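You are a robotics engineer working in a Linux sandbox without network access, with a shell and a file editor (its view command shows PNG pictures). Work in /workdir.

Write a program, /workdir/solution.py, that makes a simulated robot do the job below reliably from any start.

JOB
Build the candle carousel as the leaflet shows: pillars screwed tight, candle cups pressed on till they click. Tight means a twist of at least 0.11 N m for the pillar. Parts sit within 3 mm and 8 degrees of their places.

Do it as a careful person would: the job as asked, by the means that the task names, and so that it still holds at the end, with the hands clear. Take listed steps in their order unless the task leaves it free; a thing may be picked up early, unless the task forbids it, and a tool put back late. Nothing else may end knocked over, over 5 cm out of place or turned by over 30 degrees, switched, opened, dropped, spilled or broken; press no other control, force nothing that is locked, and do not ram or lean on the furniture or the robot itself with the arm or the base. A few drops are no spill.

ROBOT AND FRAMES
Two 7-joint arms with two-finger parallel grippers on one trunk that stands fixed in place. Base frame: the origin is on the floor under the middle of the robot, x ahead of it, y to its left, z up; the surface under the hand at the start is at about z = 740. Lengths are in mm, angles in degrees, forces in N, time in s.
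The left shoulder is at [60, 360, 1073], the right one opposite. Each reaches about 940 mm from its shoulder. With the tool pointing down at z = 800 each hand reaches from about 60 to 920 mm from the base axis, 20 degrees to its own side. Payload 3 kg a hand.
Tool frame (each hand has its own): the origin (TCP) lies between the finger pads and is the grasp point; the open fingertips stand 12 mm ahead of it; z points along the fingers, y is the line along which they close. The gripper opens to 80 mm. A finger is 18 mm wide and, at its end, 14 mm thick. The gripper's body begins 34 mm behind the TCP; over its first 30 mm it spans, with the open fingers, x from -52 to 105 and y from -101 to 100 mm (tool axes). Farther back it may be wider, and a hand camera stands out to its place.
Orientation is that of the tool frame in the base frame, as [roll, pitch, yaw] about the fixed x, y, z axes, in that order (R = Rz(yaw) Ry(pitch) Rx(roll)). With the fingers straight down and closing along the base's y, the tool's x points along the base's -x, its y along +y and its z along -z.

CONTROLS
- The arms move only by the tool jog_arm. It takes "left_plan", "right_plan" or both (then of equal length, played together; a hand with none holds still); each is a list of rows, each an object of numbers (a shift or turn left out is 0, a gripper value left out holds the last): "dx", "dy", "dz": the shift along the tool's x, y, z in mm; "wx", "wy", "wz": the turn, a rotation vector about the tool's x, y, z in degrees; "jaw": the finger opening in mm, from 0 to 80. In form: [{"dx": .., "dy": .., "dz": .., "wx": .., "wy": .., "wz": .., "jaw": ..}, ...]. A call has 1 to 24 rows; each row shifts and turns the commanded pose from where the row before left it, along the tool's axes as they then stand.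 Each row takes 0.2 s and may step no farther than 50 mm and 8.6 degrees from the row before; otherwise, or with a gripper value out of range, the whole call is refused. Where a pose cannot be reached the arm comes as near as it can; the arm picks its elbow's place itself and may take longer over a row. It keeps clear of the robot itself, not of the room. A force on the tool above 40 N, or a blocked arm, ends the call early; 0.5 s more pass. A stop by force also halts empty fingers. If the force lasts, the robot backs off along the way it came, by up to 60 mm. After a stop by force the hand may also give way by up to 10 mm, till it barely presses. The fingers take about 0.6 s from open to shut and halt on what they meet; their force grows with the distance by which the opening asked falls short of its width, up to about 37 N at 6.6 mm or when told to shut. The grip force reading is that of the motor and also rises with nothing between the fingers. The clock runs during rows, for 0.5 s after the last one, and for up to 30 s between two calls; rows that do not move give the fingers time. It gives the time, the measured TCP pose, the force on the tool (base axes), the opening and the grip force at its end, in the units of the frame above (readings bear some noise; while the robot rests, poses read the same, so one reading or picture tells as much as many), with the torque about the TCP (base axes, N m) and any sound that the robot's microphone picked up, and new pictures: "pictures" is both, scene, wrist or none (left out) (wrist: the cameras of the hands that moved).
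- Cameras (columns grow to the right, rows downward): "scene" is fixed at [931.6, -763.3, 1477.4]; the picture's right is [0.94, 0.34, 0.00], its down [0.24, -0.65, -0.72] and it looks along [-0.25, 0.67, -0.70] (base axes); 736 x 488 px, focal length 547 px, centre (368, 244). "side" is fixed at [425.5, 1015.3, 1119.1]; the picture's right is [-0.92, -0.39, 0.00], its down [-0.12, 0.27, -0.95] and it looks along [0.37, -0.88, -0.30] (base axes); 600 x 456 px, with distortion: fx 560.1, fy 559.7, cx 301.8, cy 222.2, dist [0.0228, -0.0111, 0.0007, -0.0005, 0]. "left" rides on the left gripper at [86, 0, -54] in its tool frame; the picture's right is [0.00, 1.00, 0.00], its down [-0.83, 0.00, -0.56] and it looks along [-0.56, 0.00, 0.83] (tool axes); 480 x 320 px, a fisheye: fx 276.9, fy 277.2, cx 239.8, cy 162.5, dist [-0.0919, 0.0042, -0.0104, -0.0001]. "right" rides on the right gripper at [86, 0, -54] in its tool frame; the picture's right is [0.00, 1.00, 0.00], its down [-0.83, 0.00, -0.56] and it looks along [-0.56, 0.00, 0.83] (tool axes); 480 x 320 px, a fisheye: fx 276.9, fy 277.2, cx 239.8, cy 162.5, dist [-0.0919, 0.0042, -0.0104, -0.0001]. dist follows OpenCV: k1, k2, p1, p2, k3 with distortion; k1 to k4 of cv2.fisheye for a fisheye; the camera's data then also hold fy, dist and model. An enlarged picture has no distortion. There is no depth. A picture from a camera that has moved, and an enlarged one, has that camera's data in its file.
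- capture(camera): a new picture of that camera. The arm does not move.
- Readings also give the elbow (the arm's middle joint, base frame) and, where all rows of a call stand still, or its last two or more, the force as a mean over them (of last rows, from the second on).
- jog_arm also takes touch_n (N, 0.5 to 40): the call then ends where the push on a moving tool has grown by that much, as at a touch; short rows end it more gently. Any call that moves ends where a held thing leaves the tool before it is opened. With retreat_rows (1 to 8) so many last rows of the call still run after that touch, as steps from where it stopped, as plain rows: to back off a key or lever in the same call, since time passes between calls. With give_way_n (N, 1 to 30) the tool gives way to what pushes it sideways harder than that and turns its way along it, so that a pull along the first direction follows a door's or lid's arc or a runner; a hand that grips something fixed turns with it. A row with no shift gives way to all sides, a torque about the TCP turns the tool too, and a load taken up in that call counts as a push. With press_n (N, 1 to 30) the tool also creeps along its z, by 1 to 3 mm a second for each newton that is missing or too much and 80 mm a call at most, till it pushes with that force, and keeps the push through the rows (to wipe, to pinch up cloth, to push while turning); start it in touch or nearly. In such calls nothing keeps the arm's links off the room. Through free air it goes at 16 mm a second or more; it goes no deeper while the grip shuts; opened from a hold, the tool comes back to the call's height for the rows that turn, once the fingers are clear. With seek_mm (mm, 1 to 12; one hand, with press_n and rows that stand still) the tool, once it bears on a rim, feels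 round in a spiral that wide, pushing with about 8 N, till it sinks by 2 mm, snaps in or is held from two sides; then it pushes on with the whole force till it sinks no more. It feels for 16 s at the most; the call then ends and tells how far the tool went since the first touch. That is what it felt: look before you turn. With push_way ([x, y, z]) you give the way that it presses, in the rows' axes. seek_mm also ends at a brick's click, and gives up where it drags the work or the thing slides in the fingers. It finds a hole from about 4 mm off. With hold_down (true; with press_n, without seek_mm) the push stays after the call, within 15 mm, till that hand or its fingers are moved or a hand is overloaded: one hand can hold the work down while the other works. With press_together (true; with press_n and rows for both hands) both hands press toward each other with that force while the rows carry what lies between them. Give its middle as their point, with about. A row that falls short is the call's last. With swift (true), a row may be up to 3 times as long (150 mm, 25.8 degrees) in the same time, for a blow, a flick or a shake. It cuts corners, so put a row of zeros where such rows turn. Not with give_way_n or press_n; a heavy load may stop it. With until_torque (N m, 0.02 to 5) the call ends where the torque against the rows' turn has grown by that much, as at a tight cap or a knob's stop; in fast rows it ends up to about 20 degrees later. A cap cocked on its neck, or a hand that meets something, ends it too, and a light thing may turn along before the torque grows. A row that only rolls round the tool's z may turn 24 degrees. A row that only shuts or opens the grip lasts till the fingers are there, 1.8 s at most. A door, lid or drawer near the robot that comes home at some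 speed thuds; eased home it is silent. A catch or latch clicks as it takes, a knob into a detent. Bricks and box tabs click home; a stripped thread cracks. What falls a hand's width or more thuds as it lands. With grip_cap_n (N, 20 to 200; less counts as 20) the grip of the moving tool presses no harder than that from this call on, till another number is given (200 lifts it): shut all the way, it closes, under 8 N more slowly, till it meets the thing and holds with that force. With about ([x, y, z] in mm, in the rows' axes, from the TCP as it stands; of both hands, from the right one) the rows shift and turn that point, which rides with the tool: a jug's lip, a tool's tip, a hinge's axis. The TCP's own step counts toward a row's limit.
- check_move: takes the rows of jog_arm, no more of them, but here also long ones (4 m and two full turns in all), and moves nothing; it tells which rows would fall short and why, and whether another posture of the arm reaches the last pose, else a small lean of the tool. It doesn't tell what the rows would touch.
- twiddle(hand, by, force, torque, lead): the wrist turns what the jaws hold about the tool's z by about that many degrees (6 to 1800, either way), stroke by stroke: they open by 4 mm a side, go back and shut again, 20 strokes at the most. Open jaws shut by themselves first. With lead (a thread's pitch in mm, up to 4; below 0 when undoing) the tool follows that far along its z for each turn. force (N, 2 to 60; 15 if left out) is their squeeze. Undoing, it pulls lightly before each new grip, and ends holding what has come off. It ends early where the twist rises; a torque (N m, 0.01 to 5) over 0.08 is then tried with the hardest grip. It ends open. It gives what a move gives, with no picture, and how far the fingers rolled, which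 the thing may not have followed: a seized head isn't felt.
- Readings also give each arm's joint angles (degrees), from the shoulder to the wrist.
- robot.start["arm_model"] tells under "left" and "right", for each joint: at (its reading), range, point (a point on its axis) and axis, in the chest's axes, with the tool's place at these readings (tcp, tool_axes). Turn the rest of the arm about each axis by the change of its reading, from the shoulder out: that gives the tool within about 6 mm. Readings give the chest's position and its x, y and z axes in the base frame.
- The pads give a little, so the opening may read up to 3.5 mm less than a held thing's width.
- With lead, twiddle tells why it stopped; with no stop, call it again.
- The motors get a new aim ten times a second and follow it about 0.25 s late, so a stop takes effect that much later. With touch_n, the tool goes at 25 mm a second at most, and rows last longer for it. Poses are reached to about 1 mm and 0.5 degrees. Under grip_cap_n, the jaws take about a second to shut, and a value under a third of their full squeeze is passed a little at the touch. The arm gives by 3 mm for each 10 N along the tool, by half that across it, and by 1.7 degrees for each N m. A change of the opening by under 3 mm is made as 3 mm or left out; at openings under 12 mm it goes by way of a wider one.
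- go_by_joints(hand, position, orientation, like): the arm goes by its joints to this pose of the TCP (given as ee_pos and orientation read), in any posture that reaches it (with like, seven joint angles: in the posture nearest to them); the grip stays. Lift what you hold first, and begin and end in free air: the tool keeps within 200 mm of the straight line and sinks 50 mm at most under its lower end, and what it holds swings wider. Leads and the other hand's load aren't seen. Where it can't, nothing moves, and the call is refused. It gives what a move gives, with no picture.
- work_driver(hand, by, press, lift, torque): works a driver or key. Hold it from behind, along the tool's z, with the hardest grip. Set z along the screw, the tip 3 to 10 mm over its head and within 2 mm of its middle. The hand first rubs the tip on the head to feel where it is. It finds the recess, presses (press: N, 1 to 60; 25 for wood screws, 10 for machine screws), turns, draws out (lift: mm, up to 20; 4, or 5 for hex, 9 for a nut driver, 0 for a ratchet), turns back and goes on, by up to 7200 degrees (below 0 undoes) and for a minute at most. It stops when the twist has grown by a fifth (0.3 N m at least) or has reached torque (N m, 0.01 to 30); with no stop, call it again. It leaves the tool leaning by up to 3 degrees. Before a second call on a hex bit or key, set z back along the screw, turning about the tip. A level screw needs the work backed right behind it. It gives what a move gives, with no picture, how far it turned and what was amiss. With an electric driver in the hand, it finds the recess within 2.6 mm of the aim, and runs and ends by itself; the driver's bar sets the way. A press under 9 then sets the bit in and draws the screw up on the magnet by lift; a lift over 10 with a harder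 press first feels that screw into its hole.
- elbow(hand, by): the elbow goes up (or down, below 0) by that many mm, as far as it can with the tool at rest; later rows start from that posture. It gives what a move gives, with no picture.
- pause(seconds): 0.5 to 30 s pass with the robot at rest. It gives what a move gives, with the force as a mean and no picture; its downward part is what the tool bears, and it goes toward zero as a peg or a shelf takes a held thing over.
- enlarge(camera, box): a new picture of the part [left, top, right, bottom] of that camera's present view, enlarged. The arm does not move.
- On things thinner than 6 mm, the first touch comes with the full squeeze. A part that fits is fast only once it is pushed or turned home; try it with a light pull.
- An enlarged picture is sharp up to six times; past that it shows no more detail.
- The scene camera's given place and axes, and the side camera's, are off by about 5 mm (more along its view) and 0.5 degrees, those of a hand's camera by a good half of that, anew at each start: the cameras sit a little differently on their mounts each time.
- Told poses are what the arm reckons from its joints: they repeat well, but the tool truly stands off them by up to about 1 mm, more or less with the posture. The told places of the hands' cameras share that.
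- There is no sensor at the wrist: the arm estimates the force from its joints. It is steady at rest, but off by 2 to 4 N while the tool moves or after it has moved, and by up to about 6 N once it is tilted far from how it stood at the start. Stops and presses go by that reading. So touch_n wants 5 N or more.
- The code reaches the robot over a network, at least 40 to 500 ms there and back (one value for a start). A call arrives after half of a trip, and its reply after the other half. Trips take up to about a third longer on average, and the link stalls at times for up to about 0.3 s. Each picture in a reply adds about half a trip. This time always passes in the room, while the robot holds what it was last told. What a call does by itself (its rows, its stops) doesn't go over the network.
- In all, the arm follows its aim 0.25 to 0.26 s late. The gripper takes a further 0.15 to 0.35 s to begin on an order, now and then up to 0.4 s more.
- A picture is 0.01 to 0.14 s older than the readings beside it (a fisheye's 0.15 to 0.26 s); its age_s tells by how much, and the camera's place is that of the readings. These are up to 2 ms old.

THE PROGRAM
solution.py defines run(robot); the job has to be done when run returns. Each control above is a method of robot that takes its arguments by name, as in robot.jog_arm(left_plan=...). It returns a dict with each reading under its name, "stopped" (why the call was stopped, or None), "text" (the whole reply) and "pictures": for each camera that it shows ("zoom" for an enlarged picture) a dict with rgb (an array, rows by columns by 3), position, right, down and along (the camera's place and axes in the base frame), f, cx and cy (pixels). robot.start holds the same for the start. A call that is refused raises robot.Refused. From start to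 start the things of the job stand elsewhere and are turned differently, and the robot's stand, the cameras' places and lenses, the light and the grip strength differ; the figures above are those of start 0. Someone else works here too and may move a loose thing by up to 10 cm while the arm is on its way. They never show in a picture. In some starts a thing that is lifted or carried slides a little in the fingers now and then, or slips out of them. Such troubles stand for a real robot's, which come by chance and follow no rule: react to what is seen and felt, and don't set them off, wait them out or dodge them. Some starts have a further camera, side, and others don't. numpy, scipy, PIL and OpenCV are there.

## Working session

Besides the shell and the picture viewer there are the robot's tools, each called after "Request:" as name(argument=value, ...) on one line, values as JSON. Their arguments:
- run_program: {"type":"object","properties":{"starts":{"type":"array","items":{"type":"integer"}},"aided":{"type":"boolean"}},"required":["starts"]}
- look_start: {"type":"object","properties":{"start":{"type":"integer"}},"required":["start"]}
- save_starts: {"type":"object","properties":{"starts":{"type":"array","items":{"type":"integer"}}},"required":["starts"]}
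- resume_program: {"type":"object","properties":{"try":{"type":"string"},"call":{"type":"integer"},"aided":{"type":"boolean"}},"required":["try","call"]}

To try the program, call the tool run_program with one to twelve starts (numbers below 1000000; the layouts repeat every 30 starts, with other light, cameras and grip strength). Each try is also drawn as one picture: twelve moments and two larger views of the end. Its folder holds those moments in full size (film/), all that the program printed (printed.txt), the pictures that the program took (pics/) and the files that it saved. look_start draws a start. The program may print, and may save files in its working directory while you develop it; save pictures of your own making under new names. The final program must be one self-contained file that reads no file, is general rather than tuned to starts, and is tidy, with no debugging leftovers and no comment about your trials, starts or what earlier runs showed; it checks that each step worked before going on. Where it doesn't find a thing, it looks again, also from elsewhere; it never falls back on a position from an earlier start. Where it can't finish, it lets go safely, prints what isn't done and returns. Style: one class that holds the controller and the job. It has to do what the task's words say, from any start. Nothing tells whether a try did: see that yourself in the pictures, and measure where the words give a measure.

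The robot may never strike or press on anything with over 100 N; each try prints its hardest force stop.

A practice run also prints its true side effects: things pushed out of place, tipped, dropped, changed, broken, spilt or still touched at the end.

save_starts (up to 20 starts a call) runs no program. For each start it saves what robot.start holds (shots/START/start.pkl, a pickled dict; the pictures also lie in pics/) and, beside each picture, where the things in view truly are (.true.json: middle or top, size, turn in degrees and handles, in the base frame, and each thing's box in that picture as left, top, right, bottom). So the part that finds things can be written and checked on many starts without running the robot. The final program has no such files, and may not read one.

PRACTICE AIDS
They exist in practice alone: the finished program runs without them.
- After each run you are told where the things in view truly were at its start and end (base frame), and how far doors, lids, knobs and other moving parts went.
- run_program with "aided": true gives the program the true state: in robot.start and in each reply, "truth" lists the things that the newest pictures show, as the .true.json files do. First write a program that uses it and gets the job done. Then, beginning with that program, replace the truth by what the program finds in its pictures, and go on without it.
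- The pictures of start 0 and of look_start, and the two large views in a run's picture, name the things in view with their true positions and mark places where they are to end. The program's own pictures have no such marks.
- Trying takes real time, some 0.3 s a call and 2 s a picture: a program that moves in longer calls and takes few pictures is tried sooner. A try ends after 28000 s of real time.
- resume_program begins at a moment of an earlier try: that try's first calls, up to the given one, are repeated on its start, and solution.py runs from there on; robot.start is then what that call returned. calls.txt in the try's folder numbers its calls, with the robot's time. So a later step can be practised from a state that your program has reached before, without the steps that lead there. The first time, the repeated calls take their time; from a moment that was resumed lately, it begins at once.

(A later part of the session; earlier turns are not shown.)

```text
jaw left 80 80.0 0.2 F [-1.9, -0.7, 0.5]
go left [ 500  500 1080] err [-1.  -0.3  0.4] [-0.2  0.  -0.1] F [-1.6, -0.3, 1.5] M [0.25, -0.21, 0.02] j [76.1, 59.2, -113.0, 129.4, 52.5, 86.5, 31.5] t 18.0
go right [ 620 -330 1100] err [ 0.5 -0.5  0.1] [0.1 0.1 0.1] F [-0.8, 1.1, 0.3] M [-0.09, 0.03, 0.12] j [2.5, 1.2, 0.4, 112.7, 0.1, 66.2, 2.9] t 19.3
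go right [ 720 -330 1050] err [-0.4 -0.1  0. ] [-0.17 -0.2   0.09] F [-2.6, -1.0, 0.9] M [0.08, -0.08, 0.07] j [-7.8, 9.6, 9.8, 123.0, -11.0, 13.6, -168.8] t 25.9
jaw right 24 23.9 0.0 F [-2.6, -0.6, 1.0]
jaw right 80 80.0 0.1 F [-2.7, -0.6, 0.9]
go right [ 672. -309.  915.] err [0.5 1.  0.2] [0.2 0.1 0.3] F [-1.3, 0.4, 1.3] M [-0.05, -0.21, 0.02] j [-7.1, 22.8, 12.5, 112.4, -6.4, 45.6, -171.3] t 35.6
go right [ 672. -309.  915.] err [-0.4 -0.5  0.1] [-0.1  0.  -0.2] F [-1.3, -1.5, -0.4] M [0.19, -0.18, 0.01] j [5.1, 22.1, -0.4, 112.7, 0.0, 45.2, -85.0] t 39.1
go right [ 672. -309.  915.] err [-0.3 -0.7 -0.3] [ 0.1  0.1 -0.2] F [-1.5, -0.5, 1.4] M [0.09, -0.35, 0.25] j [19.3, 23.0, -15.4, 112.5, 8.5, 45.6, -0.8] t 42.6
go right [ 672. -309.  915.] err [0.4 0.4 0.2] [ 0.2 -0.2 -0. ] F [-0.1, -0.5, 0.9] M [0.05, 0.05, 0.15] j [33.4, 25.5, -30.5, 112.3, 17.7, 46.6, 83.1] t 46.2
go right [ 672. -309.  915.] err [ 0.4  1.3 -0.1] [-0.3  0.1  0.6] F [-1.2, -1.3, 1.2] M [0.11, -0.07, 0.14] j [19.0, 23.1, -14.8, 112.3, 7.6, 45.7, -0.7] t 49.7
fine
[0, 0, 0] [-0.1 -0.3  0.1] [-0.   0.   0.3] [-1.2, -1.0, 0.6]
[0.3, 0, 0] [ 0.9 -0.7  0.5] [0. 0. 0.] [-1.6, -1.6, 0.7]
[0.3, 0, 0] [ 0.  -0.2 -0.2] [0. 0. 0.] [-1.0, -1.3, 0.8]
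[0.3, 0, 0] [ 0.1 -0.1  0. ] [0. 0. 0.] [-0.9, -1.3, 0.6]
[-0.3, 0, 0] [0. 0. 0.] [0. 0. 0.] [-1.0, -1.3, 0.6]
[-0.3, 0, 0] [0. 0. 0.] [0. 0. 0.] [-1.0, -1.3, 0.6]
[-1, 0, 0] [-1.6  0.2 -0.4] [0. 0. 0.] [-1.3, -1.3, 0.9]
[1, 0, 0] [ 0.6  0.7 -0. ] [0. 0. 0.] [-1.5, -1.1, 1.4]
[0, 0.3, 0] [-0.1 -0.  -0. ] [0. 0. 0.] [-1.0, -1.3, 0.6]
[0, 0.3, 0] [0.1 0.  0. ] [0. 0. 0.] [-0.9, -1.3, 0.6]
[0, -0.3, 0] [0. 0. 0.] [0. 0. 0.] [-1.0, -1.3, 0.6]
[0, -1, 0] [ 0.2 -1.6  0. ] [0. 0. 0.] [-1.3, -0.6, 0.6]
[0, 0, 10] [-0.   0.4  9.7] [0. 0. 0.] [-1.5, 0.3, 2.8]
[0, 0, 10] [ 0.6 -0.6 10.6] [0. 0. 0.] [-0.6, 1.0, 1.5]
[0, 0, -10] [-0.5  0.8 -9.9] [0. 0. 0.] [-1.4, 0.2, 0.6]
[0, 0, -10] [  0.4  -0.3 -10.2] [0. 0. 0.] [-0.3, -1.1, 0.3]
[0, 0, 0.5] [-0.3  0.1  0.8] [0. 0. 0.] [0.3, -0.4, 1.5]

start 34: the program ran to its end; ended at 57 s after 61 calls; force stops 0; side effects: none; picture: runs/012_start34/film.png
truly, at the start (base frame, mm): carousel base middle [731.0, -112.0, 761.0], turned -99.0 degrees; carousel platter middle [739.0, 101.0, 825.0], turned -104.0 degrees; dog figure middle [587.0, -285.0, 763.0], turned -75.0 degrees; doghouse figure middle [669.0, -287.0, 762.0], turned 150.0 degrees; fir tree figure middle [674.0, -544.0, 766.0], turned 154.0 degrees; crossbeam middle [648.0, 268.0, 746.0], turned 113.0 degrees; fan wheel middle [799.0, 290.0, 765.0], turned -85.0 degrees; red candle middle [777.0, -327.0, 786.0], turned -89.0 degrees; red candle middle [778.0, -369.0, 786.0], turned -89.0 degrees; red candle middle [779.0, -411.0, 786.0], turned -89.0 degrees; red candle middle [780.0, -453.0, 786.0], turned -89.0 degrees; pillar middle [781.0, -501.0, 819.0], turned 1.0 degrees; pillar middle [782.0, -551.0, 819.0], turned 1.0 degrees; candle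 cup middle [891.0, -410.0, 754.0], turned 25.0 degrees; candle cup middle [603.0, -596.0, 754.0], turned 127.0 degrees; candle cup middle [700.0, -376.0, 754.0], turned 156.0 degrees
truly, at the end (base frame, mm): carousel base middle [731.0, -112.0, 761.0], turned -99.0 degrees; carousel platter middle [739.0, 101.0, 825.0], turned -104.0 degrees; dog figure middle [587.0, -285.0, 763.0], turned -75.0 degrees; doghouse figure middle [669.0, -287.0, 762.0], turned 150.0 degrees; fir tree figure middle [674.0, -544.0, 766.0], turned 154.0 degrees; crossbeam middle [648.0, 268.0, 746.0], turned 113.0 degrees; fan wheel middle [799.0, 290.0, 765.0], turned -85.0 degrees; red candle middle [777.0, -327.0, 786.0], turned -89.0 degrees; red candle middle [778.0, -369.0, 786.0], turned -89.0 degrees; red candle middle [779.0, -411.0, 786.0], turned -89.0 degrees; red candle middle [780.0, -453.0, 786.0], turned -89.0 degrees; pillar middle [781.0, -501.0, 819.0], turned 1.0 degrees; pillar middle [782.0, -551.0, 819.0], turned 1.0 degrees; candle cup middle [891.0, -410.0, 754.0], turned 25.0 degrees; candle cup middle [603.0, -596.0, 754.0], turned 127.0 degrees; candle cup middle [700.0, -376.0, 754.0], turned 156.0 degrees
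14.9, 88.3, 66.5, 118.6] t 8.1
jaw left 24 24.2 0.0 F [-1.0, 1.1, -2.3]
jaw left 80 80.0 0.1 F [-1.0, 1.0, -2.3]
go left [ 500  500 1080] err [-0.2 -1.1  0.2] [0.1 0.1 0. ] F [-1.1, 1.3, 1.0] M [0.15, -0.22, 0.13] j [78.6, 55.0, -113.0, 129.9, 49.3, 82.9, 34.0] t 14.6
go right [ 620 -330 1100] err [-0.6 -0.3  0.5] [ 0.  -0.  -0.1] F [-0.5, -0.3, -0.3] M [0.01, -0.09, -0.07] j [-35.8, 1.2, 39.2, 112.9, -0.8, 66.1, 3.7] t 18.7
go right [ 720 -330 1050] err [0.3 1.4 0.6] [-0.   0.1  0.1] F [-1.3, -0.5, 1.1] M [-0.05, -0.22, -0.04] j [-48.2, 15.4, 50.5, 120.8, -36.0, 18.0, -151.0] t 25.2
jaw right 24 24.2 0.1 F [-1.3, -0.6, 1.1]
jaw right 80 80.0 0.2 F [-1.3, -0.6, 1.0]
go right [ 700. -376.  915.] err [ 0.9 -0.5 -0.5] [ 0.  -0.  -0.1] F [0.7, -0.5, 0.6] M [0.06, 0.02, -0.06] j [-42.0, 35.8, 45.8, 104.6, -31.6, 53.2, -161.8] t 31.5
go right [ 700. -376.  915.] err [-0.6 -0.4 -0.2] [ 0.2 -0.1 -0.2] F [-1.0, -0.8, -0.1] M [-0.01, -0.06, -0.09] j [-29.8, 29.9, 31.1, 106.0, -19.5, 49.4, -79.0] t 34.5
go right [ 700. -376.  915.] err [ 0.5  0.3 -0.4] [-0.1  0.1  0.3] F [-0.7, -0.8, 0.5] M [0.04, -0.04, -0.01] j [-14.9, 27.1, 14.7, 106.0, -9.1, 48.1, 4.1] t 37.7
go right [ 700. -376.  915.] err [ 0.5  0.5 -0.4] [-0.  -0.1 -0.3] F [-0.7, -0.5, -1.0] M [0.05, -0.07, -0.02] j [-2.2, 26.2, 0.9, 106.3, -0.5, 47.3, 89.2] t 40.7
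go right [ 700. -376.  915.] err [-0.7 -0.7 -0.5] [-0.1 -0.   0.5] F [-0.2, 1.0, -0.2] M [-0.2, 0.08, -0.1] j [-14.9, 26.9, 14.6, 106.4, -9.0, 47.8, 3.7] t 43.8
fine
[0, 0, 0] [-0.1  0.4 -0.2] [-0.1 -0.1  0.2] [-0.5, 0.8, 0.0]
[0.3, 0, 0] [0. 0. 0.] [0. 0. 0.] [-0.5, 0.9, 0.0]
[0.3, 0, 0] [0.8 0.4 0.2] [0. 0. 0.] [-0.2, 0.4, -0.2]
[0.3, 0, 0] [0. 0. 0.] [0. 0. 0.] [-0.1, 0.4, -0.2]
[-0.3, 0, 0] [0. 0. 0.] [0. 0. 0.] [-0.2, 0.5, -0.1]
[-0.3, 0, 0] [-0.5 -0.3  0.1] [ 0.   0.1 -0. ] [-0.4, 0.3, -0.7]
[-1, 0, 0] [-1.  -0.2 -0.3] [-0.  -0.1  0. ] [-0.5, 0.0, -1.2]
[1, 0, 0] [0.8 0.2 0.1] [0. 0. 0.] [-0.5, -0.1, -0.9]
[0, 0.3, 0] [0. 0. 0.] [0. 0. 0.] [-0.5, -0.1, -0.9]
[0, 0.3, 0] [-0.3  1.1  0. ] [0. 0. 0.] [-0.7, -0.2, -0.4]
[0, -0.3, 0] [ 0.4 -0.8 -0. ] [0. 0. 0.] [-0.6, 0.5, -0.5]
[0, -1, 0] [ 0.6 -1.2 -0.2] [0. 0. 0.] [-0.2, 0.7, -0.5]
[0, 0, 10] [-0.4  0.3  9.5] [ 0.1  0.  -0. ] [-0.6, -0.3, 0.5]
[0, 0, 10] [ 0.3 -0.1 10.6] [-0.1  0.1 -0. ] [-0.8, -0.3, 0.3]
[0, 0, -10] [ -0.3   0.1 -10.3] [ 0.1 -0.1  0. ] [0.8, 0.2, -0.5]
[0, 0, -10] [ 0.3 -0.3 -9.3] [-0.1  0.1 -0. ] [0.0, 0.0, -0.5]
[0, 0, 0.5] [-0.   0.2 -0.3] [-0.  -0.1  0. ] [0.2, 0.3, -0.3]

start 37: the program ran to its end; ended at 67 s after 63 calls; force stops 0; side effects: none; picture: runs/012_start37/film.png
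truly, at the start (base frame, mm): carousel base middle [783.0, 49.0, 761.0], turned 2.0 degrees; carousel platter middle [591.0, 177.0, 825.0], turned -6.0 degrees; dog figure middle [892.0, -99.0, 763.0], turned -102.0 degrees; doghouse figure middle [629.0, -97.0, 762.0], turned 152.0 degrees; fir tree figure middle [610.0, -368.0, 766.0], turned -10.0 degrees; crossbeam middle [714.0, 353.0, 746.0], turned 66.0 degrees; fan wheel middle [919.0, 315.0, 765.0], turned 135.0 degrees; red candle middle [788.0, -122.0, 786.0], turned -88.0 degrees; red candle middle [790.0, -164.0, 786.0], turned -88.0 degrees; red candle middle [791.0, -206.0, 786.0], turned -88.0 degrees; red candle middle [793.0, -248.0, 786.0], turned -88.0 degrees; pillar middle [795.0, -296.0, 819.0], turned 2.0 degrees; pillar middle [797.0, -346.0, 819.0], turned 2.0 degrees; candle cup middle [656.0, -202.0, 754.0], turned 51.0 degrees; candle cup middle [609.0, 8.0, 754.0], turned 31.0 degrees; candle cup middle [629.0, -421.0, 754.0], turned 123.0 degrees
truly, at the end (base frame, mm): carousel base middle [783.0, 49.0, 761.0], turned 2.0 degrees; carousel platter middle [591.0, 177.0, 825.0], turned -6.0 degrees; dog figure middle [892.0, -99.0, 763.0], turned -102.0 degrees; doghouse figure middle [629.0, -97.0, 762.0], turned 152.0 degrees; fir tree figure middle [610.0, -368.0, 766.0], turned -10.0 degrees; crossbeam middle [714.0, 353.0, 746.0], turned 66.0 degrees; fan wheel middle [919.0, 315.0, 765.0], turned 135.0 degrees; red candle middle [788.0, -122.0, 786.0], turned -88.0 degrees; red candle middle [790.0, -164.0, 786.0], turned -88.0 degrees; red candle middle [791.0, -206.0, 786.0], turned -88.0 degrees; red candle middle [793.0, -248.0, 786.0], turned -88.0 degrees; pillar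 middle [795.0, -296.0, 819.0], turned 2.0 degrees; pillar middle [797.0, -346.0, 819.0], turned 2.0 degrees; candle cup middle [656.0, -202.0, 754.0], turned 51.0 degrees; candle cup middle [609.0, 8.0, 754.0], turned 31.0 degrees; candle cup middle [629.0, -421.0, 754.0], turned 123.0 degrees
.3, 0.5] M [-0.06, 0.1, 0.02] j [76.6, 68.3, -97.5, 115.0, 90.0, 68.5, 118.6] t 8.8
jaw left 24 24.4 0.1 F [-0.2, -0.4, 0.4]
jaw left 80 79.9 0.0 F [-0.4, -0.3, 0.4]
go left [ 500  500 1080] err [0.4 0.  1. ] [ 0.   0.1 -0.2] F [0.8, 0.6, 0.6] M [-0.05, 0.17, 0.01] j [77.0, 57.2, -112.9, 129.3, 51.0, 84.9, 32.5] t 18.9
go right [ 620 -330 1100] err [0.  0.1 0. ] [-0.1 -0.   0.1] F [-0.6, -0.7, -1.5] M [0.15, -0.17, 0.14] j [1.3, 1.1, 1.8, 112.8, -0.1, 66.1, 3.1] t 20.1
go right [ 720 -330 1050] err [ 0.3 -0.7  0.2] [ 0.  -0.2  0.1] F [-1.5, 2.1, 0.0] M [-0.04, -0.14, -0.07] j [-8.8, 9.7, 10.9, 122.9, -10.6, 13.6, -169.3] t 26.8
jaw right 24 24.4 0.1 F [-2.4, 1.6, -0.4]
jaw right 80 79.9 0.1 F [-2.1, 1.5, -0.4]
go right [ 656. -202.  915.] err [-0.7  0.9  0.4] [-0.1  0.1  0.1] F [-0.3, -0.2, -0.5] M [0.01, -0.14, 0.05] j [-0.3, 23.4, 16.2, 111.9, -8.9, 46.0, -159.3] t 36.9
go right [ 656. -202.  915.] err [ 0.  -0.2  0.1] [ 0.1 -0.1 -0.4] F [0.7, -0.4, -1.1] M [0.1, -0.07, 0.06] j [11.7, 22.6, 3.2, 112.2, -1.6, 45.2, -73.8] t 40.5
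go right [ 656. -202.  915.] err [ 0.5 -0.7  0.2] [-0.   0.1  0.1] F [0.4, -1.3, -0.4] M [0.19, -0.02, 0.06] j [26.0, 23.1, -11.9, 111.9, 6.5, 45.8, 10.4] t 44.0
go right [ 656. -202.  915.] err [-0.2  0.6  0.2] [-0.  -0.1 -0.2] F [-0.6, -0.5, -0.6] M [0.02, -0.09, -0.04] j [40.5, 25.1, -27.2, 111.8, 15.4, 46.6, 95.0] t 47.5
go right [ 656. -202.  915.] err [ 0.2 -0.3  0.2] [0.1 0.2 0.6] F [0.3, -0.3, -0.7] M [0.13, 0.07, 0.11] j [25.7, 23.0, -11.5, 111.9, 6.4, 45.8, 10.0] t 51.2
fine
[0, 0, 0] [-0.  -0.   0.1] [-0.  -0.   0.2] [0.4, -0.1, -0.7]
[0.3, 0, 0] [0. 0. 0.] [0. 0. 0.] [0.2, -0.1, -0.8]
[0.3, 0, 0] [ 1.3  0.4 -0.1] [0. 0. 0.] [-0.8, 0.4, -1.2]
[0.3, 0, 0] [ 0.  -0.1  0.1] [0. 0. 0.] [-0.8, 0.5, -1.3]
[-0.3, 0, 0] [0. 0. 0.] [0. 0. 0.] [-0.8, 0.5, -1.3]
[-0.3, 0, 0] [0. 0. 0.] [0. 0. 0.] [-0.7, 0.4, -1.3]
[-1, 0, 0] [-1.7 -0.4 -0.1] [0. 0. 0.] [-0.3, 0.0, -0.2]
[1, 0, 0] [1.  0.4 0. ] [0. 0. 0.] [0.2, 0.0, -1.1]
[0, 0.3, 0] [ 0.  -0.1  0.1] [0. 0. 0.] [0.0, -0.1, -1.1]
[0, 0.3, 0] [0. 0. 0.] [0. 0. 0.] [0.1, -0.1, -1.2]
[0, -0.3, 0] [-0.   0.1  0. ] [0. 0. 0.] [0.1, 0.0, -1.0]
[0, -1, 0] [ 0.4 -0.9  0.1] [0. 0. 0.] [-0.5, 0.2, -1.5]
[0, 0, 10] [-0.2  0.5  9.9] [0. 0. 0.] [-0.3, -0.3, -1.4]
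[0, 0, 10] [-0.1 -0.4 10. ] [0. 0. 0.] [-0.8, -0.2, -1.0]
[0, 0, -10] [ 0.3  0.2 -9.7] [0. 0. 0.] [-0.8, -0.5, -1.6]
[0, 0, -10] [  0.2  -0.3 -10. ] [0. 0. 0.] [0.0, -0.9, -1.6]
[0, 0, 0.5] [-0.5 -0.  -0.3] [0. 0. 0.] [0.1, -1.7, -1.4]

start 42: the program ran to its end; ended at 53 s after 61 calls; force stops 0; side effects: none; picture: runs/012_start42/film.png
truly, at the start (base frame, mm): carousel base middle [775.0, -87.0, 761.0], turned 91.0 degrees; carousel platter middle [607.0, 99.0, 825.0], turned -85.0 degrees; dog figure middle [620.0, -216.0, 763.0], turned -108.0 degrees; doghouse figure middle [679.0, -365.0, 762.0], turned -89.0 degrees; fir tree figure middle [612.0, -459.0, 766.0], turned -154.0 degrees; crossbeam middle [647.0, 306.0, 746.0], turned -64.0 degrees; fan wheel middle [852.0, 295.0, 765.0], turned 53.0 degrees; red candle middle [754.0, -246.0, 786.0], turned -94.0 degrees; red candle middle [751.0, -287.0, 786.0], turned -94.0 degrees; red candle middle [748.0, -329.0, 786.0], turned -94.0 degrees; red candle middle [745.0, -371.0, 786.0], turned -94.0 degrees; pillar middle [741.0, -419.0, 819.0], turned -4.0 degrees; pillar middle [737.0, -469.0, 819.0], turned -4.0 degrees; candle cup middle [779.0, -598.0, 754.0], turned -31.0 degrees; candle cup middle [853.0, -525.0, 754.0], turned -109.0 degrees; candle cup middle [829.0, -329.0, 754.0], turned 111.0 degrees
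truly, at the end (base frame, mm): carousel base middle [775.0, -87.0, 761.0], turned 91.0 degrees; carousel platter middle [607.0, 99.0, 825.0], turned -85.0 degrees; dog figure middle [620.0, -216.0, 763.0], turned -108.0 degrees; doghouse figure middle [679.0, -365.0, 762.0], turned -89.0 degrees; fir tree figure middle [612.0, -459.0, 766.0], turned -154.0 degrees; crossbeam middle [647.0, 306.0, 746.0], turned -64.0 degrees; fan wheel middle [852.0, 295.0, 765.0], turned 53.0 degrees; red candle middle [754.0, -246.0, 786.0], turned -94.0 degrees; red candle middle [751.0, -287.0, 786.0], turned -94.0 degrees; red candle middle [748.0, -329.0, 786.0], turned -94.0 degrees; red candle middle [745.0, -371.0, 786.0], turned -94.0 degrees; pillar middle [741.0, -419.0, 819.0], turned -4.0 degrees; pillar middle [737.0, -469.0, 819.0], turned -4.0 degrees; candle cup middle [779.0, -598.0, 754.0], turned -31.0 degrees; candle cup middle [853.0, -525.0, 754.0], turned -109.0 degrees; candle cup middle [829.0, -329.0, 754.0], turned 111.0 degrees
7, -0.1, 0.1] M [0.25, 0.13, 0.17] j [76.8, 64.0, -95.6, 114.6, 86.6, 65.3, 118.6] t 8.0
jaw left 24 24.0 0.1 F [-0.8, -0.1, 0.0]
jaw left 80 80.0 0.0 F [-0.8, -0.2, 0.1]
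go left [ 500  500 1080] err [-0.5 -0.5  0.2] [-0.3  0.1  0.1] F [0.8, -0.4, -0.1] M [0.19, 0.29, 0.26] j [79.4, 52.9, -113.1, 129.9, 47.9, 81.8, 35.0] t 14.3
go right [ 620 -330 1100] err [-0.3  0.8  0.4] [ 0.   0.1 -0. ] F [-1.4, 0.0, -1.0] M [0.08, -0.15, 0.03] j [1.4, 1.1, 1.7, 112.8, 0.0, 66.2, 3.1] t 15.6
go right [ 720 -330 1050] err [ 0.3 -1.2  0.6] [ 0.  -0.3  0.1] F [-1.7, 2.7, -0.8] M [-0.25, -0.16, -0.13] j [-9.0, 9.6, 11.0, 123.0, -10.7, 13.4, -169.1] t 21.4
jaw right 24 23.8 0.1 F [-1.8, 2.3, -1.1]
jaw right 80 79.8 0.2 F [-1.5, 2.4, -1.0]
go right [ 829. -329.  915.] err [-0.5  1.  -0.8] [ 0.  -0.1  0.1] F [-0.3, -0.4, -0.8] M [0.08, 0.06, 0.12] j [-4.7, 51.6, 11.4, 63.7, -9.8, 65.5, -173.6] t 27.5
go right [ 829. -329.  915.] err [ 0.3 -0.5  0.5] [ 0.1  0.1 -0.4] F [-0.2, 1.0, -2.0] M [-0.05, -0.11, 0.03] j [5.2, 51.5, -4.9, 62.9, 4.3, 65.9, -89.2] t 30.6
go right [ 829. -329.  915.] err [0.4 0.  0.4] [-0.1  0.2  0.2] F [1.0, 1.1, -1.6] M [-0.2, 0.18, 0.17] j [13.0, 52.9, -17.7, 62.4, 15.2, 67.0, -4.2] t 33.7
go right [ 829. -329.  915.] err [ 0.3 -0.8  0.6] [ 0.1 -0.1 -0.5] F [0.2, 1.7, -0.5] M [-0.15, 0.05, -0.05] j [21.0, 55.9, -32.1, 62.2, 28.2, 69.0, 81.3] t 36.8
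go right [ 829. -329.  915.] err [ 0.4  0.5 -0.4] [-0.2 -0.   0.6] F [0.4, 1.3, -1.6] M [-0.07, -0.14, 0.11] j [12.6, 52.6, -16.8, 62.9, 14.3, 66.4, -4.2] t 39.8
fine
[0, 0, 0] [ 0.1  0.  -0. ] [0.  0.  0.3] [0.2, 1.4, -1.6]
[0.3, 0, 0] [0.8 0.3 0.2] [0. 0. 0.] [1.1, 1.2, -1.7]
[0.3, 0, 0] [ 0.  -0.  -0.1] [0. 0. 0.] [1.0, 1.4, -1.7]
[0.3, 0, 0] [0. 0. 0.] [0. 0. 0.] [0.9, 1.3, -1.7]
[-0.3, 0, 0] [0. 0. 0.] [0. 0. 0.] [1.2, 1.4, -1.7]
[-0.3, 0, 0] [ 0.1  0.  -0. ] [0. 0. 0.] [1.1, 1.4, -1.6]
[-1, 0, 0] [-0.9 -0.5  0.1] [0. 0. 0.] [0.6, 1.2, -1.3]
[1, 0, 0] [ 0.7  0.5 -0.1] [0. 0. 0.] [0.6, 1.0, -1.4]
[0, 0.3, 0] [ 0.1 -0.1 -0.1] [0. 0. 0.] [0.4, 1.0, -1.4]
[0, 0.3, 0] [-0.3  0.8 -0. ] [0. 0. 0.] [0.4, 0.8, -1.1]
[0, -0.3, 0] [ 0.5 -0.7  0.3] [0. 0. 0.] [0.5, 1.0, -1.1]
[0, -1, 0] [ 0.2 -0.9  0. ] [0. 0. 0.] [0.7, 1.4, -1.2]
[0, 0, 10] [-0.2 -0.2  9.4] [0. 0. 0.] [-0.4, 0.9, -0.8]
[0, 0, 10] [-0.1  0.  10.5] [0. 0. 0.] [-0.4, 0.6, -0.7]
[0, 0, -10] [ 0.1  0.2 -9.2] [0. 0. 0.] [0.0, 0.7, -1.2]
[0, 0, -10] [ -0.7  -0.2 -10.4] [0. 0. 0.] [-0.6, 1.4, -1.9]
[0, 0, 0.5] [-0.   0.1 -0.3] [0. 0. 0.] [-0.5, 1.4, -1.5]

start 44: the program ran to its end; ended at 81 s after 62 calls; force stops 0; side effects: none; picture: runs/012_start44/film.png
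truly, at the start (base frame, mm): carousel base middle [737.0, 98.0, 761.0], turned 82.0 degrees; carousel platter middle [605.0, 334.0, 825.0], turned -5.0 degrees; dog figure middle [682.0, -217.0, 763.0], turned -19.0 degrees; doghouse figure middle [579.0, -84.0, 762.0], turned -20.0 degrees; fir tree figure middle [621.0, -130.0, 766.0], turned 118.0 degrees; crossbeam middle [651.0, 582.0, 746.0], turned -96.0 degrees; fan wheel middle [811.0, 429.0, 765.0], turned 70.0 degrees; red candle middle [760.0, -104.0, 786.0], turned -94.0 degrees; red candle middle [757.0, -146.0, 786.0], turned -94.0 degrees; red candle middle [754.0, -188.0, 786.0], turned -94.0 degrees; red candle middle [751.0, -230.0, 786.0], turned -94.0 degrees; pillar middle [747.0, -278.0, 819.0], turned -4.0 degrees; pillar middle [743.0, -327.0, 819.0], turned -4.0 degrees; candle cup middle [556.0, -10.0, 754.0], turned -37.0 degrees; candle cup middle [824.0, -91.0, 754.0], turned 94.0 degrees; candle cup middle [871.0, -164.0, 754.0], turned -64.0 degrees
truly, at the end (base frame, mm): carousel base middle [737.0, 98.0, 761.0], turned 82.0 degrees; carousel platter middle [605.0, 334.0, 825.0], turned -5.0 degrees; dog figure middle [682.0, -217.0, 763.0], turned -19.0 degrees; doghouse figure middle [579.0, -84.0, 762.0], turned -20.0 degrees; fir tree figure middle [621.0, -130.0, 766.0], turned 118.0 degrees; crossbeam middle [651.0, 582.0, 746.0], turned -96.0 degrees; fan wheel middle [811.0, 429.0, 765.0], turned 70.0 degrees; red candle middle [760.0, -104.0, 786.0], turned -94.0 degrees; red candle middle [757.0, -146.0, 786.0], turned -94.0 degrees; red candle middle [754.0, -188.0, 786.0], turned -94.0 degrees; red candle middle [751.0, -230.0, 786.0], turned -94.0 degrees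; pillar middle [747.0, -278.0, 819.0], turned -4.0 degrees; pillar middle [743.0, -327.0, 819.0], turned -4.0 degrees; candle cup middle [556.0, -10.0, 754.0], turned -37.0 degrees; candle cup middle [824.0, -91.0, 754.0], turned 94.0 degrees; candle cup middle [871.0, -164.0, 754.0], turned -64.0 degrees
, -0.8] M [0.1, -0.03, 0.02] j [76.1, 72.7, -99.3, 115.3, 93.8, 71.8, 119.0] t 9.8
jaw left 24 23.9 0.1 F [-0.5, -1.4, -0.6]
jaw left 80 80.0 0.0 F [-0.4, -1.3, -0.3]
go left [ 500  500 1080] err [-0.3  0.  -0.6] [-0.2 -0.2 -0.2] F [0.0, -0.2, 0.6] M [0.05, -0.03, -0.08] j [74.4, 62.5, -113.0, 129.2, 55.0, 88.9, 29.8] t 22.0
go right [ 620 -330 1100] err [-0.1  0.7 -0.4] [-0.2  0.1  0. ] F [0.4, -0.9, -0.1] M [0.18, 0.1, 0.02] j [-17.2, 1.2, 20.6, 112.8, -0.6, 66.2, 3.6] t 25.3
go right [ 720 -330 1050] err [-0.6 -0.4  0.1] [ 0.08 -0.2   0.26] F [-0.8, -0.3, 0.0] M [0.08, -0.09, -0.11] j [-29.3, 11.1, 31.1, 122.6, -21.5, 14.5, -161.4] t 32.7
jaw right 24 23.8 0.1 F [-0.4, -0.6, -0.9]
jaw right 80 79.6 0.0 F [-0.3, -0.6, -0.9]
go right [556. -10. 915.] err [0.6 0.7 1.4] [ 0.2 -0.  -0.2] F [1.4, -0.9, -1.6] M [0.14, 0.28, -0.03] j [-1.6, 26.8, 39.1, 113.4, -22.5, 47.3, -129.9] t 46.3
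go right [556. -10. 915.] err [ 0.1 -0.8  0.2] [ 0.   0.  -0.1] F [-1.0, 0.2, -0.2] M [0.0, 0.02, -0.08] j [12.3, 23.0, 24.0, 114.1, -12.9, 45.4, -46.2] t 50.1
go right [556. -10. 915.] err [-0.4  0.9  0.2] [0.2 0.  0.3] F [-0.4, -0.7, -1.7] M [0.18, 0.03, -0.08] j [25.6, 21.4, 10.1, 114.3, -5.1, 44.5, 38.4] t 54.0
go right [556. -10. 915.] err [0.4 0.1 0.4] [-0.1 -0.  -0. ] F [0.0, -0.1, -1.4] M [0.02, -0.04, -0.02] j [53.0, 22.3, -18.7, 114.1, 9.7, 45.1, 118.7] t 58.0
go right [556. -10. 915.] err [0.7 0.  0.3] [-0.   0.1  0.3] F [-1.1, -0.5, -0.8] M [0.18, -0.02, -0.08] j [38.9, 21.3, -3.9, 114.1, 2.1, 44.7, 33.5] t 61.9
fine
[0, 0, 0] [0. 0. 0.] [-0.  -0.   0.2] [-1.3, -0.4, -0.8]
[0.3, 0, 0] [0. 0. 0.] [0. 0. 0.] [-1.3, -0.4, -0.8]
[0.3, 0, 0] [ 0.8 -1.  -0.2] [0. 0. 0.] [-1.1, 0.0, 0.1]
[0.3, 0, 0] [0.7 1.  0.2] [0. 0. 0.] [-0.4, 0.4, 0.0]
[-0.3, 0, 0] [-0.1 -0.  -0.1] [0. 0. 0.] [-0.5, 0.4, 0.1]
[-0.3, 0, 0] [-0.7 -0.8  0.2] [0. 0. 0.] [-1.1, 0.1, 0.1]
[-1, 0, 0] [-1.   0.6 -0.2] [0. 0. 0.] [-1.6, 0.2, 0.3]
[1, 0, 0] [0.4 0.4 0.4] [0. 0. 0.] [-1.6, -0.3, -0.1]
[0, 0.3, 0] [-0.1 -0.1 -0.1] [0. 0. 0.] [-1.5, -0.3, -0.2]
[0, 0.3, 0] [-0.  -0.   0.1] [0. 0. 0.] [-1.6, -0.3, -0.2]
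[0, -0.3, 0] [ 0.   0.1 -0.1] [0. 0. 0.] [-1.5, -0.4, -0.1]
[0, -1, 0] [ 0.8 -0.9 -0.2] [0. 0. 0.] [-1.4, -0.5, -0.6]
[0, 0, 10] [-0.1 -0.2  9.5] [0. 0. 0.] [-1.3, 0.3, -1.0]
[0, 0, 10] [ 0.3 -0.3 10.4] [0. 0. 0.] [0.4, 0.6, -0.8]
[0, 0, -10] [-0.3 -0.1 -9.8] [0. 0. 0.] [0.4, -0.3, -1.4]
[0, 0, -10] [  0.4   0.1 -10. ] [0. 0. 0.] [0.5, -0.2, 0.2]
[0, 0, 0.5] [0.1 0.1 0.1] [0. 0. 0.] [0.5, -0.2, 0.2]

start 49: the program ran to its end; ended at 56 s after 61 calls; force stops 0; side effects: none; picture: runs/012_start49/film.png
truly, at the start (base frame, mm): carousel base middle [744.0, 100.0, 761.0], turned -90.0 degrees; carousel platter middle [630.0, 292.0, 825.0], turned -83.0 degrees; dog figure middle [887.0, 112.0, 763.0], turned 5.0 degrees; doghouse figure middle [897.0, -313.0, 762.0], turned -105.0 degrees; fir tree figure middle [954.0, -377.0, 766.0], turned -37.0 degrees; crossbeam middle [765.0, 555.0, 746.0], turned 167.0 degrees; fan wheel middle [815.0, 338.0, 765.0], turned 178.0 degrees; red candle middle [740.0, -125.0, 786.0], turned -93.0 degrees; red candle middle [738.0, -167.0, 786.0], turned -93.0 degrees; red candle middle [736.0, -209.0, 786.0], turned -93.0 degrees; red candle middle [734.0, -251.0, 786.0], turned -93.0 degrees; pillar middle [732.0, -299.0, 819.0], turned -3.0 degrees; pillar middle [729.0, -349.0, 819.0], turned -3.0 degrees; candle cup middle [594.0, 170.0, 754.0], turned -169.0 degrees; candle cup middle [816.0, -192.0, 754.0], turned -8.0 degrees; candle cup middle [666.0, -152.0, 754.0], turned 120.0 degrees
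truly, at the end (base frame, mm): carousel base middle [744.0, 100.0, 761.0], turned -90.0 degrees; carousel platter middle [630.0, 292.0, 825.0], turned -83.0 degrees; dog figure middle [887.0, 112.0, 763.0], turned 5.0 degrees; doghouse figure middle [897.0, -313.0, 762.0], turned -105.0 degrees; fir tree figure middle [954.0, -377.0, 766.0], turned -37.0 degrees; crossbeam middle [765.0, 555.0, 746.0], turned 167.0 degrees; fan wheel middle [815.0, 338.0, 765.0], turned 178.0 degrees; red candle middle [740.0, -125.0, 786.0], turned -93.0 degrees; red candle middle [738.0, -167.0, 786.0], turned -93.0 degrees; red candle middle [736.0, -209.0, 786.0], turned -93.0 degrees; red candle middle [734.0, -251.0, 786.0], turned -93.0 degrees; pillar middle [732.0, -299.0, 819.0], turned -3.0 degrees; pillar middle [729.0, -349.0, 819.0], turned -3.0 degrees; candle cup middle [594.0, 170.0, 754.0], turned -169.0 degrees; candle cup middle [816.0, -192.0, 754.0], turned -8.0 degrees; candle cup middle [666.0, -152.0, 754.0], turned 120.0 degrees
[0.1, 0.3, 1.8] M [-0.07, -0.01, -0.23] j [76.7, 66.6, -96.7, 114.7, 88.2, 67.0, 118.8] t 8.6
jaw left 24 23.8 0.0 F [0.6, 1.2, -0.9]
jaw left 80 80.0 0.0 F [0.6, 1.3, -0.9]
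go left [ 500  500 1080] err [-0.2  0.8 -0.2] [-0.1 -0.2 -0.1] F [0.8, 0.7, -0.2] M [-0.13, -0.02, -0.23] j [78.0, 55.5, -112.9, 129.8, 50.0, 83.3, 33.4] t 16.3
go right [ 620 -330 1100] err [ 0.7 -0.4  0.1] [-0.   0.2  0. ] F [0.8, 0.4, 1.1] M [-0.22, 0.05, 0.05] j [-0.8, 1.3, 3.8, 112.5, -0.1, 66.3, 3.1] t 17.7
go right [ 720 -330 1050] err [-0.3 -0.2  0.3] [ 0.  -0.2  0.3] F [-0.6, 0.5, 1.1] M [-0.23, -0.12, 0.07] j [-10.6, 9.7, 12.7, 123.0, -11.5, 13.6, -168.7] t 23.5
jaw right 24 23.8 0.0 F [-0.3, 0.8, 0.2]
jaw right 80 79.6 0.1 F [-0.4, 0.8, 0.2]
go right [ 666. -152.  915.] err [ 0.   0.8 -0.4] [-0.  -0.   0.1] F [0.0, 0.3, 0.4] M [-0.05, -0.03, 0.1] j [2.0, 27.6, 18.6, 105.9, -11.4, 48.3, -153.9] t 30.1
go right [ 666. -152.  915.] err [-0.3  0.2 -0.1] [-0.3  0.  -0.3] F [0.8, 1.4, 0.3] M [-0.11, 0.09, 0.05] j [14.7, 26.3, 4.7, 106.1, -3.1, 47.8, -68.7] t 33.2
go right [ 666. -152.  915.] err [ 0.  -0.5 -0.5] [0.4 0.  0.1] F [1.0, 0.9, 1.2] M [-0.08, 0.18, -0.03] j [28.4, 26.5, -10.4, 106.3, 6.8, 47.5, 14.4] t 36.3
go right [ 666. -152.  915.] err [-0.4 -0.5 -0.5] [-0.  -0.1 -0.1] F [-0.4, 0.5, 0.4] M [-0.1, 0.0, -0.02] j [43.0, 28.9, -26.5, 106.0, 16.6, 48.9, 98.5] t 39.4
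go right [ 666. -152.  915.] err [ 0.3 -0.3 -0.7] [-0.4  0.1  0.3] F [0.2, -0.2, 0.5] M [-0.09, 0.06, 0.08] j [28.6, 26.8, -10.5, 105.9, 5.8, 48.1, 15.0] t 42.5
fine
[0, 0, 0] [0.2 0.3 0.1] [-0.   0.   0.3] [0.0, -0.2, 0.7]
[0.3, 0, 0] [0. 0. 0.] [0. 0. 0.] [0.0, -0.1, 0.7]
[0.3, 0, 0] [0. 0. 0.] [0. 0. 0.] [0.0, -0.2, 0.7]
[0.3, 0, 0] [ 0.8 -0.1 -0.3] [0. 0. 0.] [0.5, 0.2, 1.0]
[-0.3, 0, 0] [0. 0. 0.] [0. 0. 0.] [0.6, 0.3, 1.0]
[-0.3, 0, 0] [-0.7  0.   0.3] [ 0.   0.1 -0. ] [-0.5, 0.8, -0.4]
[-1, 0, 0] [-0.9  0.3 -0.3] [0. 0. 0.] [0.4, 0.6, 0.9]
[1, 0, 0] [ 1.  -0.  -0.1] [-0.  -0.1  0. ] [0.1, 1.0, 0.9]
[0, 0.3, 0] [ 0.1 -0.1  0.1] [0. 0. 0.] [0.0, 1.1, 0.9]
[0, 0.3, 0] [0. 0. 0.] [0. 0. 0.] [0.0, 1.0, 0.9]
[0, -0.3, 0] [0. 0. 0.] [0. 0. 0.] [0.0, 1.0, 0.9]
[0, -1, 0] [-0.3 -1.2 -0.1] [0. 0. 0.] [0.7, 0.9, 0.4]
[0, 0, 10] [-0.1 -0.   9.4] [ 0.   0.1 -0. ] [-0.7, 1.4, 2.2]
[0, 0, 10] [ 0.8  0.2 10.5] [0. 0. 0.] [0.1, 1.1, 0.7]
[0, 0, -10] [-0.2 -0.4 -9.7] [0. 0. 0.] [0.7, 0.4, -0.3]
[0, 0, -10] [ -0.5   0.3 -10.6] [ 0.  -0.1 -0.1] [0.5, 1.1, 0.5]
[0, 0, 0.5] [-0.1 -0.  -0. ] [-0.   0.   0.1] [0.5, 1.1, 0.6]

start 51: the program ran to its end; ended at 53 s after 62 calls; force stops 0; side effects: none; picture: runs/012_start51/film.png
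truly, at the start (base frame, mm): carousel base middle [695.0, 109.0, 761.0], turned -85.0 degrees; carousel platter middle [608.0, 328.0, 825.0], turned -161.0 degrees; dog figure middle [604.0, -337.0, 763.0], turned -122.0 degrees; doghouse figure middle [677.0, -318.0, 762.0], turned -84.0 degrees; fir tree figure middle [779.0, -422.0, 766.0], turned -86.0 degrees; crossbeam middle [684.0, 595.0, 746.0], turned 18.0 degrees; fan wheel middle [830.0, 408.0, 765.0], turned 84.0 degrees; red candle middle [768.0, -60.0, 786.0], turned -86.0 degrees; red candle middle [771.0, -102.0, 786.0], turned -86.0 degrees; red candle middle [773.0, -144.0, 786.0], turned -86.0 degrees; red candle middle [776.0, -186.0, 786.0], turned -86.0 degrees; pillar middle [779.0, -233.0, 819.0], turned 4.0 degrees; pillar middle [782.0, -283.0, 819.0], turned 4.0 degrees; candle cup middle [615.0, -134.0, 754.0], turned -56.0 degrees; candle cup middle [871.0, -1.0, 754.0], turned 96.0 degrees; candle cup middle [850.0, -109.0, 754.0], turned 42.0 degrees
truly, at the end (base frame, mm): carousel base middle [695.0, 109.0, 761.0], turned -85.0 degrees; carousel platter middle [608.0, 328.0, 825.0], turned -161.0 degrees; dog figure middle [604.0, -337.0, 763.0], turned -122.0 degrees; doghouse figure middle [677.0, -318.0, 762.0], turned -84.0 degrees; fir tree figure middle [779.0, -422.0, 766.0], turned -86.0 degrees; crossbeam middle [684.0, 595.0, 746.0], turned 18.0 degrees; fan wheel middle [830.0, 408.0, 765.0], turned 84.0 degrees; red candle middle [768.0, -60.0, 786.0], turned -86.0 degrees; red candle middle [771.0, -102.0, 786.0], turned -86.0 degrees; red candle middle [773.0, -144.0, 786.0], turned -86.0 degrees; red candle middle [776.0, -186.0, 786.0], turned -86.0 degrees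; pillar middle [779.0, -233.0, 819.0], turned 4.0 degrees; pillar middle [782.0, -283.0, 819.0], turned 4.0 degrees; candle cup middle [615.0, -134.0, 754.0], turned -56.0 degrees; candle cup middle [871.0, -1.0, 754.0], turned 96.0 degrees; candle cup middle [850.0, -109.0, 754.0], turned 42.0 degrees
0] M [-0.12, -0.16, -0.09] j [77.9, 59.8, -93.5, 115.5, 84.6, 60.5, 118.9] t 7.5
jaw left 24 24.2 0.0 F [0.2, 0.1, 0.0]
jaw left 80 80.0 0.1 F [0.2, 0.2, 0.1]
go left [ 500  500 1080] err [-0.1  0.2 -1.3] [-0.5 -0.3 -0.1] F [0.7, -0.3, -0.6] M [0.14, -0.13, -0.04] j [82.1, 48.2, -113.6, 130.7, 44.9, 78.3, 37.2] t 14.0
go right [ 620 -330 1100] err [ 0.  -0.6  0. ] [0.1 0.1 0.2] F [-1.8, 0.6, 0.4] M [-0.1, -0.17, -0.17] j [3.3, 1.1, -0.4, 112.9, 0.1, 66.1, 2.7] t 15.3
go right [ 720 -330 1050] err [0.1 0.9 0.3] [-0.08  0.   -0.16] F [0.1, 0.1, 1.2] M [-0.41, 0.09, 0.2] j [-6.8, 9.6, 9.0, 122.8, -10.7, 14.0, -168.6] t 21.0
jaw right 24 24.5 0.0 F [0.7, 0.5, 1.5]
jaw right 80 79.7 0.1 F [0.6, 0.5, 1.6]
go right [ 615. -134.  915.] err [-1.1 -0.1  0.8] [-0.1 -0.   0.4] F [0.0, 0.4, 2.4] M [0.01, 0.0, -0.07] j [5.5, 20.8, 17.3, 116.1, -8.8, 44.4, -152.3] t 27.4
go right [ 615. -134.  915.] err [ 0.4  0.2 -1.1] [ 0.2  0.3 -0.5] F [-1.3, 1.5, 2.0] M [-0.21, -0.06, -0.09] j [19.4, 20.3, 2.8, 115.8, -0.9, 44.1, -66.9] t 30.5
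go right [ 615. -134.  915.] err [-0.2  0.1 -0.4] [ 0.1 -0.2  0.2] F [0.3, 1.1, 0.9] M [-0.1, -0.01, 0.0] j [31.0, 20.2, -9.2, 116.2, 4.6, 43.7, 18.9] t 33.6
go right [ 615. -134.  915.] err [ 0.4 -0.2  0.1] [-0.  -0.2 -0.1] F [-1.7, 1.9, 0.8] M [-0.24, -0.03, -0.16] j [45.5, 21.8, -24.3, 115.9, 12.5, 44.5, 103.9] t 36.7
go right [ 615. -134.  915.] err [ 0.   0.3 -0.1] [-0.4  0.1  0.3] F [0.4, 1.3, 2.6] M [-0.11, 0.01, -0.18] j [31.4, 20.4, -9.6, 115.9, 4.4, 44.3, 19.0] t 39.9
fine
[0, 0, 0] [ 0.  -0.  -0.1] [-0.1  0.   0. ] [0.4, 1.5, 2.7]
[0.3, 0, 0] [0.1 0.  0. ] [0. 0. 0.] [0.4, 1.5, 2.8]
[0.3, 0, 0] [0. 0. 0.] [0. 0. 0.] [0.4, 1.4, 2.7]
[0.3, 0, 0] [ 0.7 -0.4  0.1] [ 0.1 -0.  -0. ] [0.7, 0.9, 2.0]
[-0.3, 0, 0] [-1.   0.1 -0.4] [-0.1  0.   0. ] [0.1, 0.9, 1.8]
[-0.3, 0, 0] [0.1 0.  0.3] [0. 0. 0.] [0.1, 0.9, 1.8]
[-1, 0, 0] [-0.8  0.3 -0.1] [0. 0. 0.] [-0.1, 0.5, 2.0]
[1, 0, 0] [ 0.9 -0.2  0.1] [ 0.1 -0.  -0. ] [-0.1, 0.8, 2.7]
[0, 0.3, 0] [-0.1  0.1 -0.2] [-0.1  0.   0. ] [-0.1, 0.5, 2.7]
[0, 0.3, 0] [0.1 0.  0. ] [0. 0. 0.] [-0.2, 0.6, 2.6]
[0, -0.3, 0] [0. 0. 0.] [0. 0. 0.] [-0.1, 0.6, 2.6]
[0, -1, 0] [-0.4 -1.1  0.2] [0. 0. 0.] [-0.2, 0.3, 2.8]
[0, 0, 10] [ 1.  -0.1  9.5] [0. 0. 0.] [-1.0, -0.1, 2.2]
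[0, 0, 10] [-0.5  0.6 10.1] [0. 0. 0.] [-0.2, 1.0, 2.4]
[0, 0, -10] [ 0.  -0.1 -9.7] [0. 0. 0.] [0.6, -0.8, 1.0]
[0, 0, -10] [ 0.2 -0.4 -9.9] [ 0.1 -0.  -0. ] [0.5, -0.4, 0.2]
[0, 0, 0.5] [ 0.  -0.  -0.1] [-0.1  0.   0. ] [0.6, -0.6, 0.2]

start 54: the program ran to its end; ended at 66 s after 62 calls; force stops 0; side effects: none; picture: runs/012_start54/film.png
truly, at the start (base frame, mm): carousel base middle [744.0, -50.0, 761.0], turned -90.0 degrees; carousel platter middle [730.0, 134.0, 825.0], turned -1.0 degrees; dog figure middle [665.0, -237.0, 763.0], turned 62.0 degrees; doghouse figure middle [850.0, -240.0, 762.0], turned 11.0 degrees; fir tree figure middle [627.0, -343.0, 766.0], turned 50.0 degrees; crossbeam middle [681.0, 324.0, 746.0], turned 79.0 degrees; fan wheel middle [951.0, 291.0, 765.0], turned -105.0 degrees; red candle middle [782.0, -222.0, 786.0], turned -90.0 degrees; red candle middle [782.0, -264.0, 786.0], turned -90.0 degrees; red candle middle [782.0, -306.0, 786.0], turned -90.0 degrees; red candle middle [782.0, -348.0, 786.0], turned -90.0 degrees; pillar middle [782.0, -396.0, 819.0], turned 0.0 degrees; pillar middle [782.0, -446.0, 819.0], turned 0.0 degrees; candle cup middle [852.0, -300.0, 754.0], turned 105.0 degrees; candle cup middle [579.0, -156.0, 754.0], turned 0.0 degrees; candle cup middle [716.0, -337.0, 754.0], turned 29.0 degrees
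truly, at the end (base frame, mm): carousel base middle [744.0, -50.0, 761.0], turned -90.0 degrees; carousel platter middle [730.0, 134.0, 825.0], turned -1.0 degrees; dog figure middle [665.0, -237.0, 763.0], turned 62.0 degrees; doghouse figure middle [850.0, -240.0, 762.0], turned 11.0 degrees; fir tree figure middle [627.0, -343.0, 766.0], turned 50.0 degrees; crossbeam middle [681.0, 324.0, 746.0], turned 79.0 degrees; fan wheel middle [951.0, 291.0, 765.0], turned -105.0 degrees; red candle middle [782.0, -222.0, 786.0], turned -90.0 degrees; red candle middle [782.0, -264.0, 786.0], turned -90.0 degrees; red candle middle [782.0, -306.0, 786.0], turned -90.0 degrees; red candle middle [782.0, -348.0, 786.0], turned -90.0 degrees; pillar middle [782.0, -396.0, 819.0], turned 0.0 degrees; pillar middle [782.0, -446.0, 819.0], turned 0.0 degrees; candle cup middle [852.0, -300.0, 754.0], turned 105.0 degrees; candle cup middle [579.0, -156.0, 754.0], turned 0.0 degrees; candle cup middle [716.0, -337.0, 754.0], turned 29.0 degrees
90.7, 69.7, 118.6] t 9.7
jaw left 24 24.5 0.1 F [0.2, -0.4, 0.7]
jaw left 80 80.0 0.2 F [0.2, -0.3, 0.7]
go left [ 500  500 1080] err [-1.1  0.1 -0.6] [-0.1 -0.1  0. ] F [0.1, -0.5, 2.3] M [0.16, -0.03, 0.09] j [76.6, 58.5, -112.9, 129.6, 52.2, 85.6, 31.9] t 19.3
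go right [ 620 -330 1100] err [ 0.1 -0.2  0.4] [ 0.   0.1 -0.1] F [-1.5, -2.2, 1.9] M [0.31, -0.28, -0.06] j [-1.1, 1.2, 4.2, 112.6, -0.1, 66.3, 3.2] t 21.0
go right [ 720 -330 1050] err [-0.1  0.9  0. ] [-0.16 -0.3   0.09] F [0.5, 0.5, 0.3] M [-0.06, -0.24, 0.11] j [-10.4, 9.7, 12.5, 123.0, -12.6, 13.5, -167.5] t 27.3
jaw right 24 24.0 0.1 F [1.0, 0.4, 0.3]
jaw right 80 79.8 0.1 F [1.0, 0.3, 0.4]
go right [ 716. -337.  915.] err [-0.4  0.6  0.3] [0.2 0.1 0.3] F [-2.4, 0.4, -1.0] M [-0.19, -0.27, -0.14] j [-10.6, 29.4, 14.2, 102.1, -8.8, 49.7, -172.9] t 36.8
go right [ 716. -337.  915.] err [ 0.  -0.5  0.4] [0.1 0.2 0.2] F [-1.2, 0.7, -0.9] M [-0.04, -0.31, 0.02] j [1.9, 28.7, 0.1, 102.0, 0.1, 49.5, -88.3] t 40.2
go right [ 716. -337.  915.] err [ 0.4 -0.3  0.5] [-0.   0.  -0.1] F [-0.2, 1.3, -0.8] M [-0.07, -0.03, -0.05] j [16.3, 29.7, -16.1, 101.9, 10.3, 49.8, -4.3] t 43.6
go right [ 716. -337.  915.] err [ 0.3 -0.5  0.6] [-0.3 -0.1 -0.1] F [-0.1, -0.4, -0.8] M [-0.03, 0.04, -0.07] j [30.2, 33.0, -32.0, 101.5, 21.3, 51.5, 79.1] t 47.0
go right [ 716. -337.  915.] err [ 0.3 -0.1  0.7] [ 0.2 -0.1  0.2] F [-0.8, 2.3, -1.0] M [-0.28, -0.27, -0.08] j [15.5, 29.5, -15.2, 102.0, 10.0, 49.7, -4.4] t 50.5
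fine
[0, 0, 0] [ 0.2 -0.5  0.2] [ 0.  -0.   0.2] [-2.4, 1.0, -0.5]
[0.3, 0, 0] [0. 0. 0.] [0. 0. 0.] [-2.4, 1.0, -0.5]
[0.3, 0, 0] [-0.   0.1  0. ] [0. 0. 0.] [-2.4, 1.0, -0.5]
[0.3, 0, 0] [ 0.9  0.  -0.1] [0. 0. 0.] [-2.0, 0.3, 0.1]
[-0.3, 0, 0] [ 0.  -0.1 -0. ] [-0.   0.1  0. ] [-2.0, 0.2, 0.1]
[-0.3, 0, 0] [-0.8 -0.1  0.1] [0. 0. 0.] [-0.3, 0.8, -0.3]
[-1, 0, 0] [-0.9 -0.   0.1] [ 0.  -0.1 -0. ] [-2.7, 1.4, 0.6]
[1, 0, 0] [ 1.   0.3 -0.1] [0. 0. 0.] [-2.6, 0.8, -0.6]
[0, 0.3, 0] [-0.1 -0.   0. ] [0. 0. 0.] [-2.6, 0.8, -0.7]
[0, 0.3, 0] [-0.1  0.9 -0.2] [0. 0. 0.] [-2.1, -0.7, 0.4]
[0, -0.3, 0] [ 0.2 -1.1  0.5] [-0.   0.1  0. ] [-1.9, 0.7, -1.3]
[0, -1, 0] [ 0.  -1.1 -0.1] [0. 0. 0.] [-2.4, -0.6, -1.3]
[0, 0, 10] [-0.2  0.3 10.2] [ 0.  -0.1 -0. ] [-1.1, 1.7, 1.2]
[0, 0, 10] [0.8 0.2 9.5] [0. 0. 0.] [0.1, -0.2, 1.5]
[0, 0, -10] [-0.8 -0.6 -9. ] [-0.   0.1  0. ] [-1.2, 0.5, -1.4]
[0, 0, -10] [  0.1   0.1 -10. ] [0. 0. 0.] [-2.0, 0.4, -2.3]
[0, 0, 0.5] [-0.1  0.  -0.4] [ 0.  -0.1 -0. ] [-2.0, 0.4, -2.0]

start 55: the program ran to its end; ended at 57 s after 63 calls; force stops 0; side effects: none; picture: runs/012_start55/film.png
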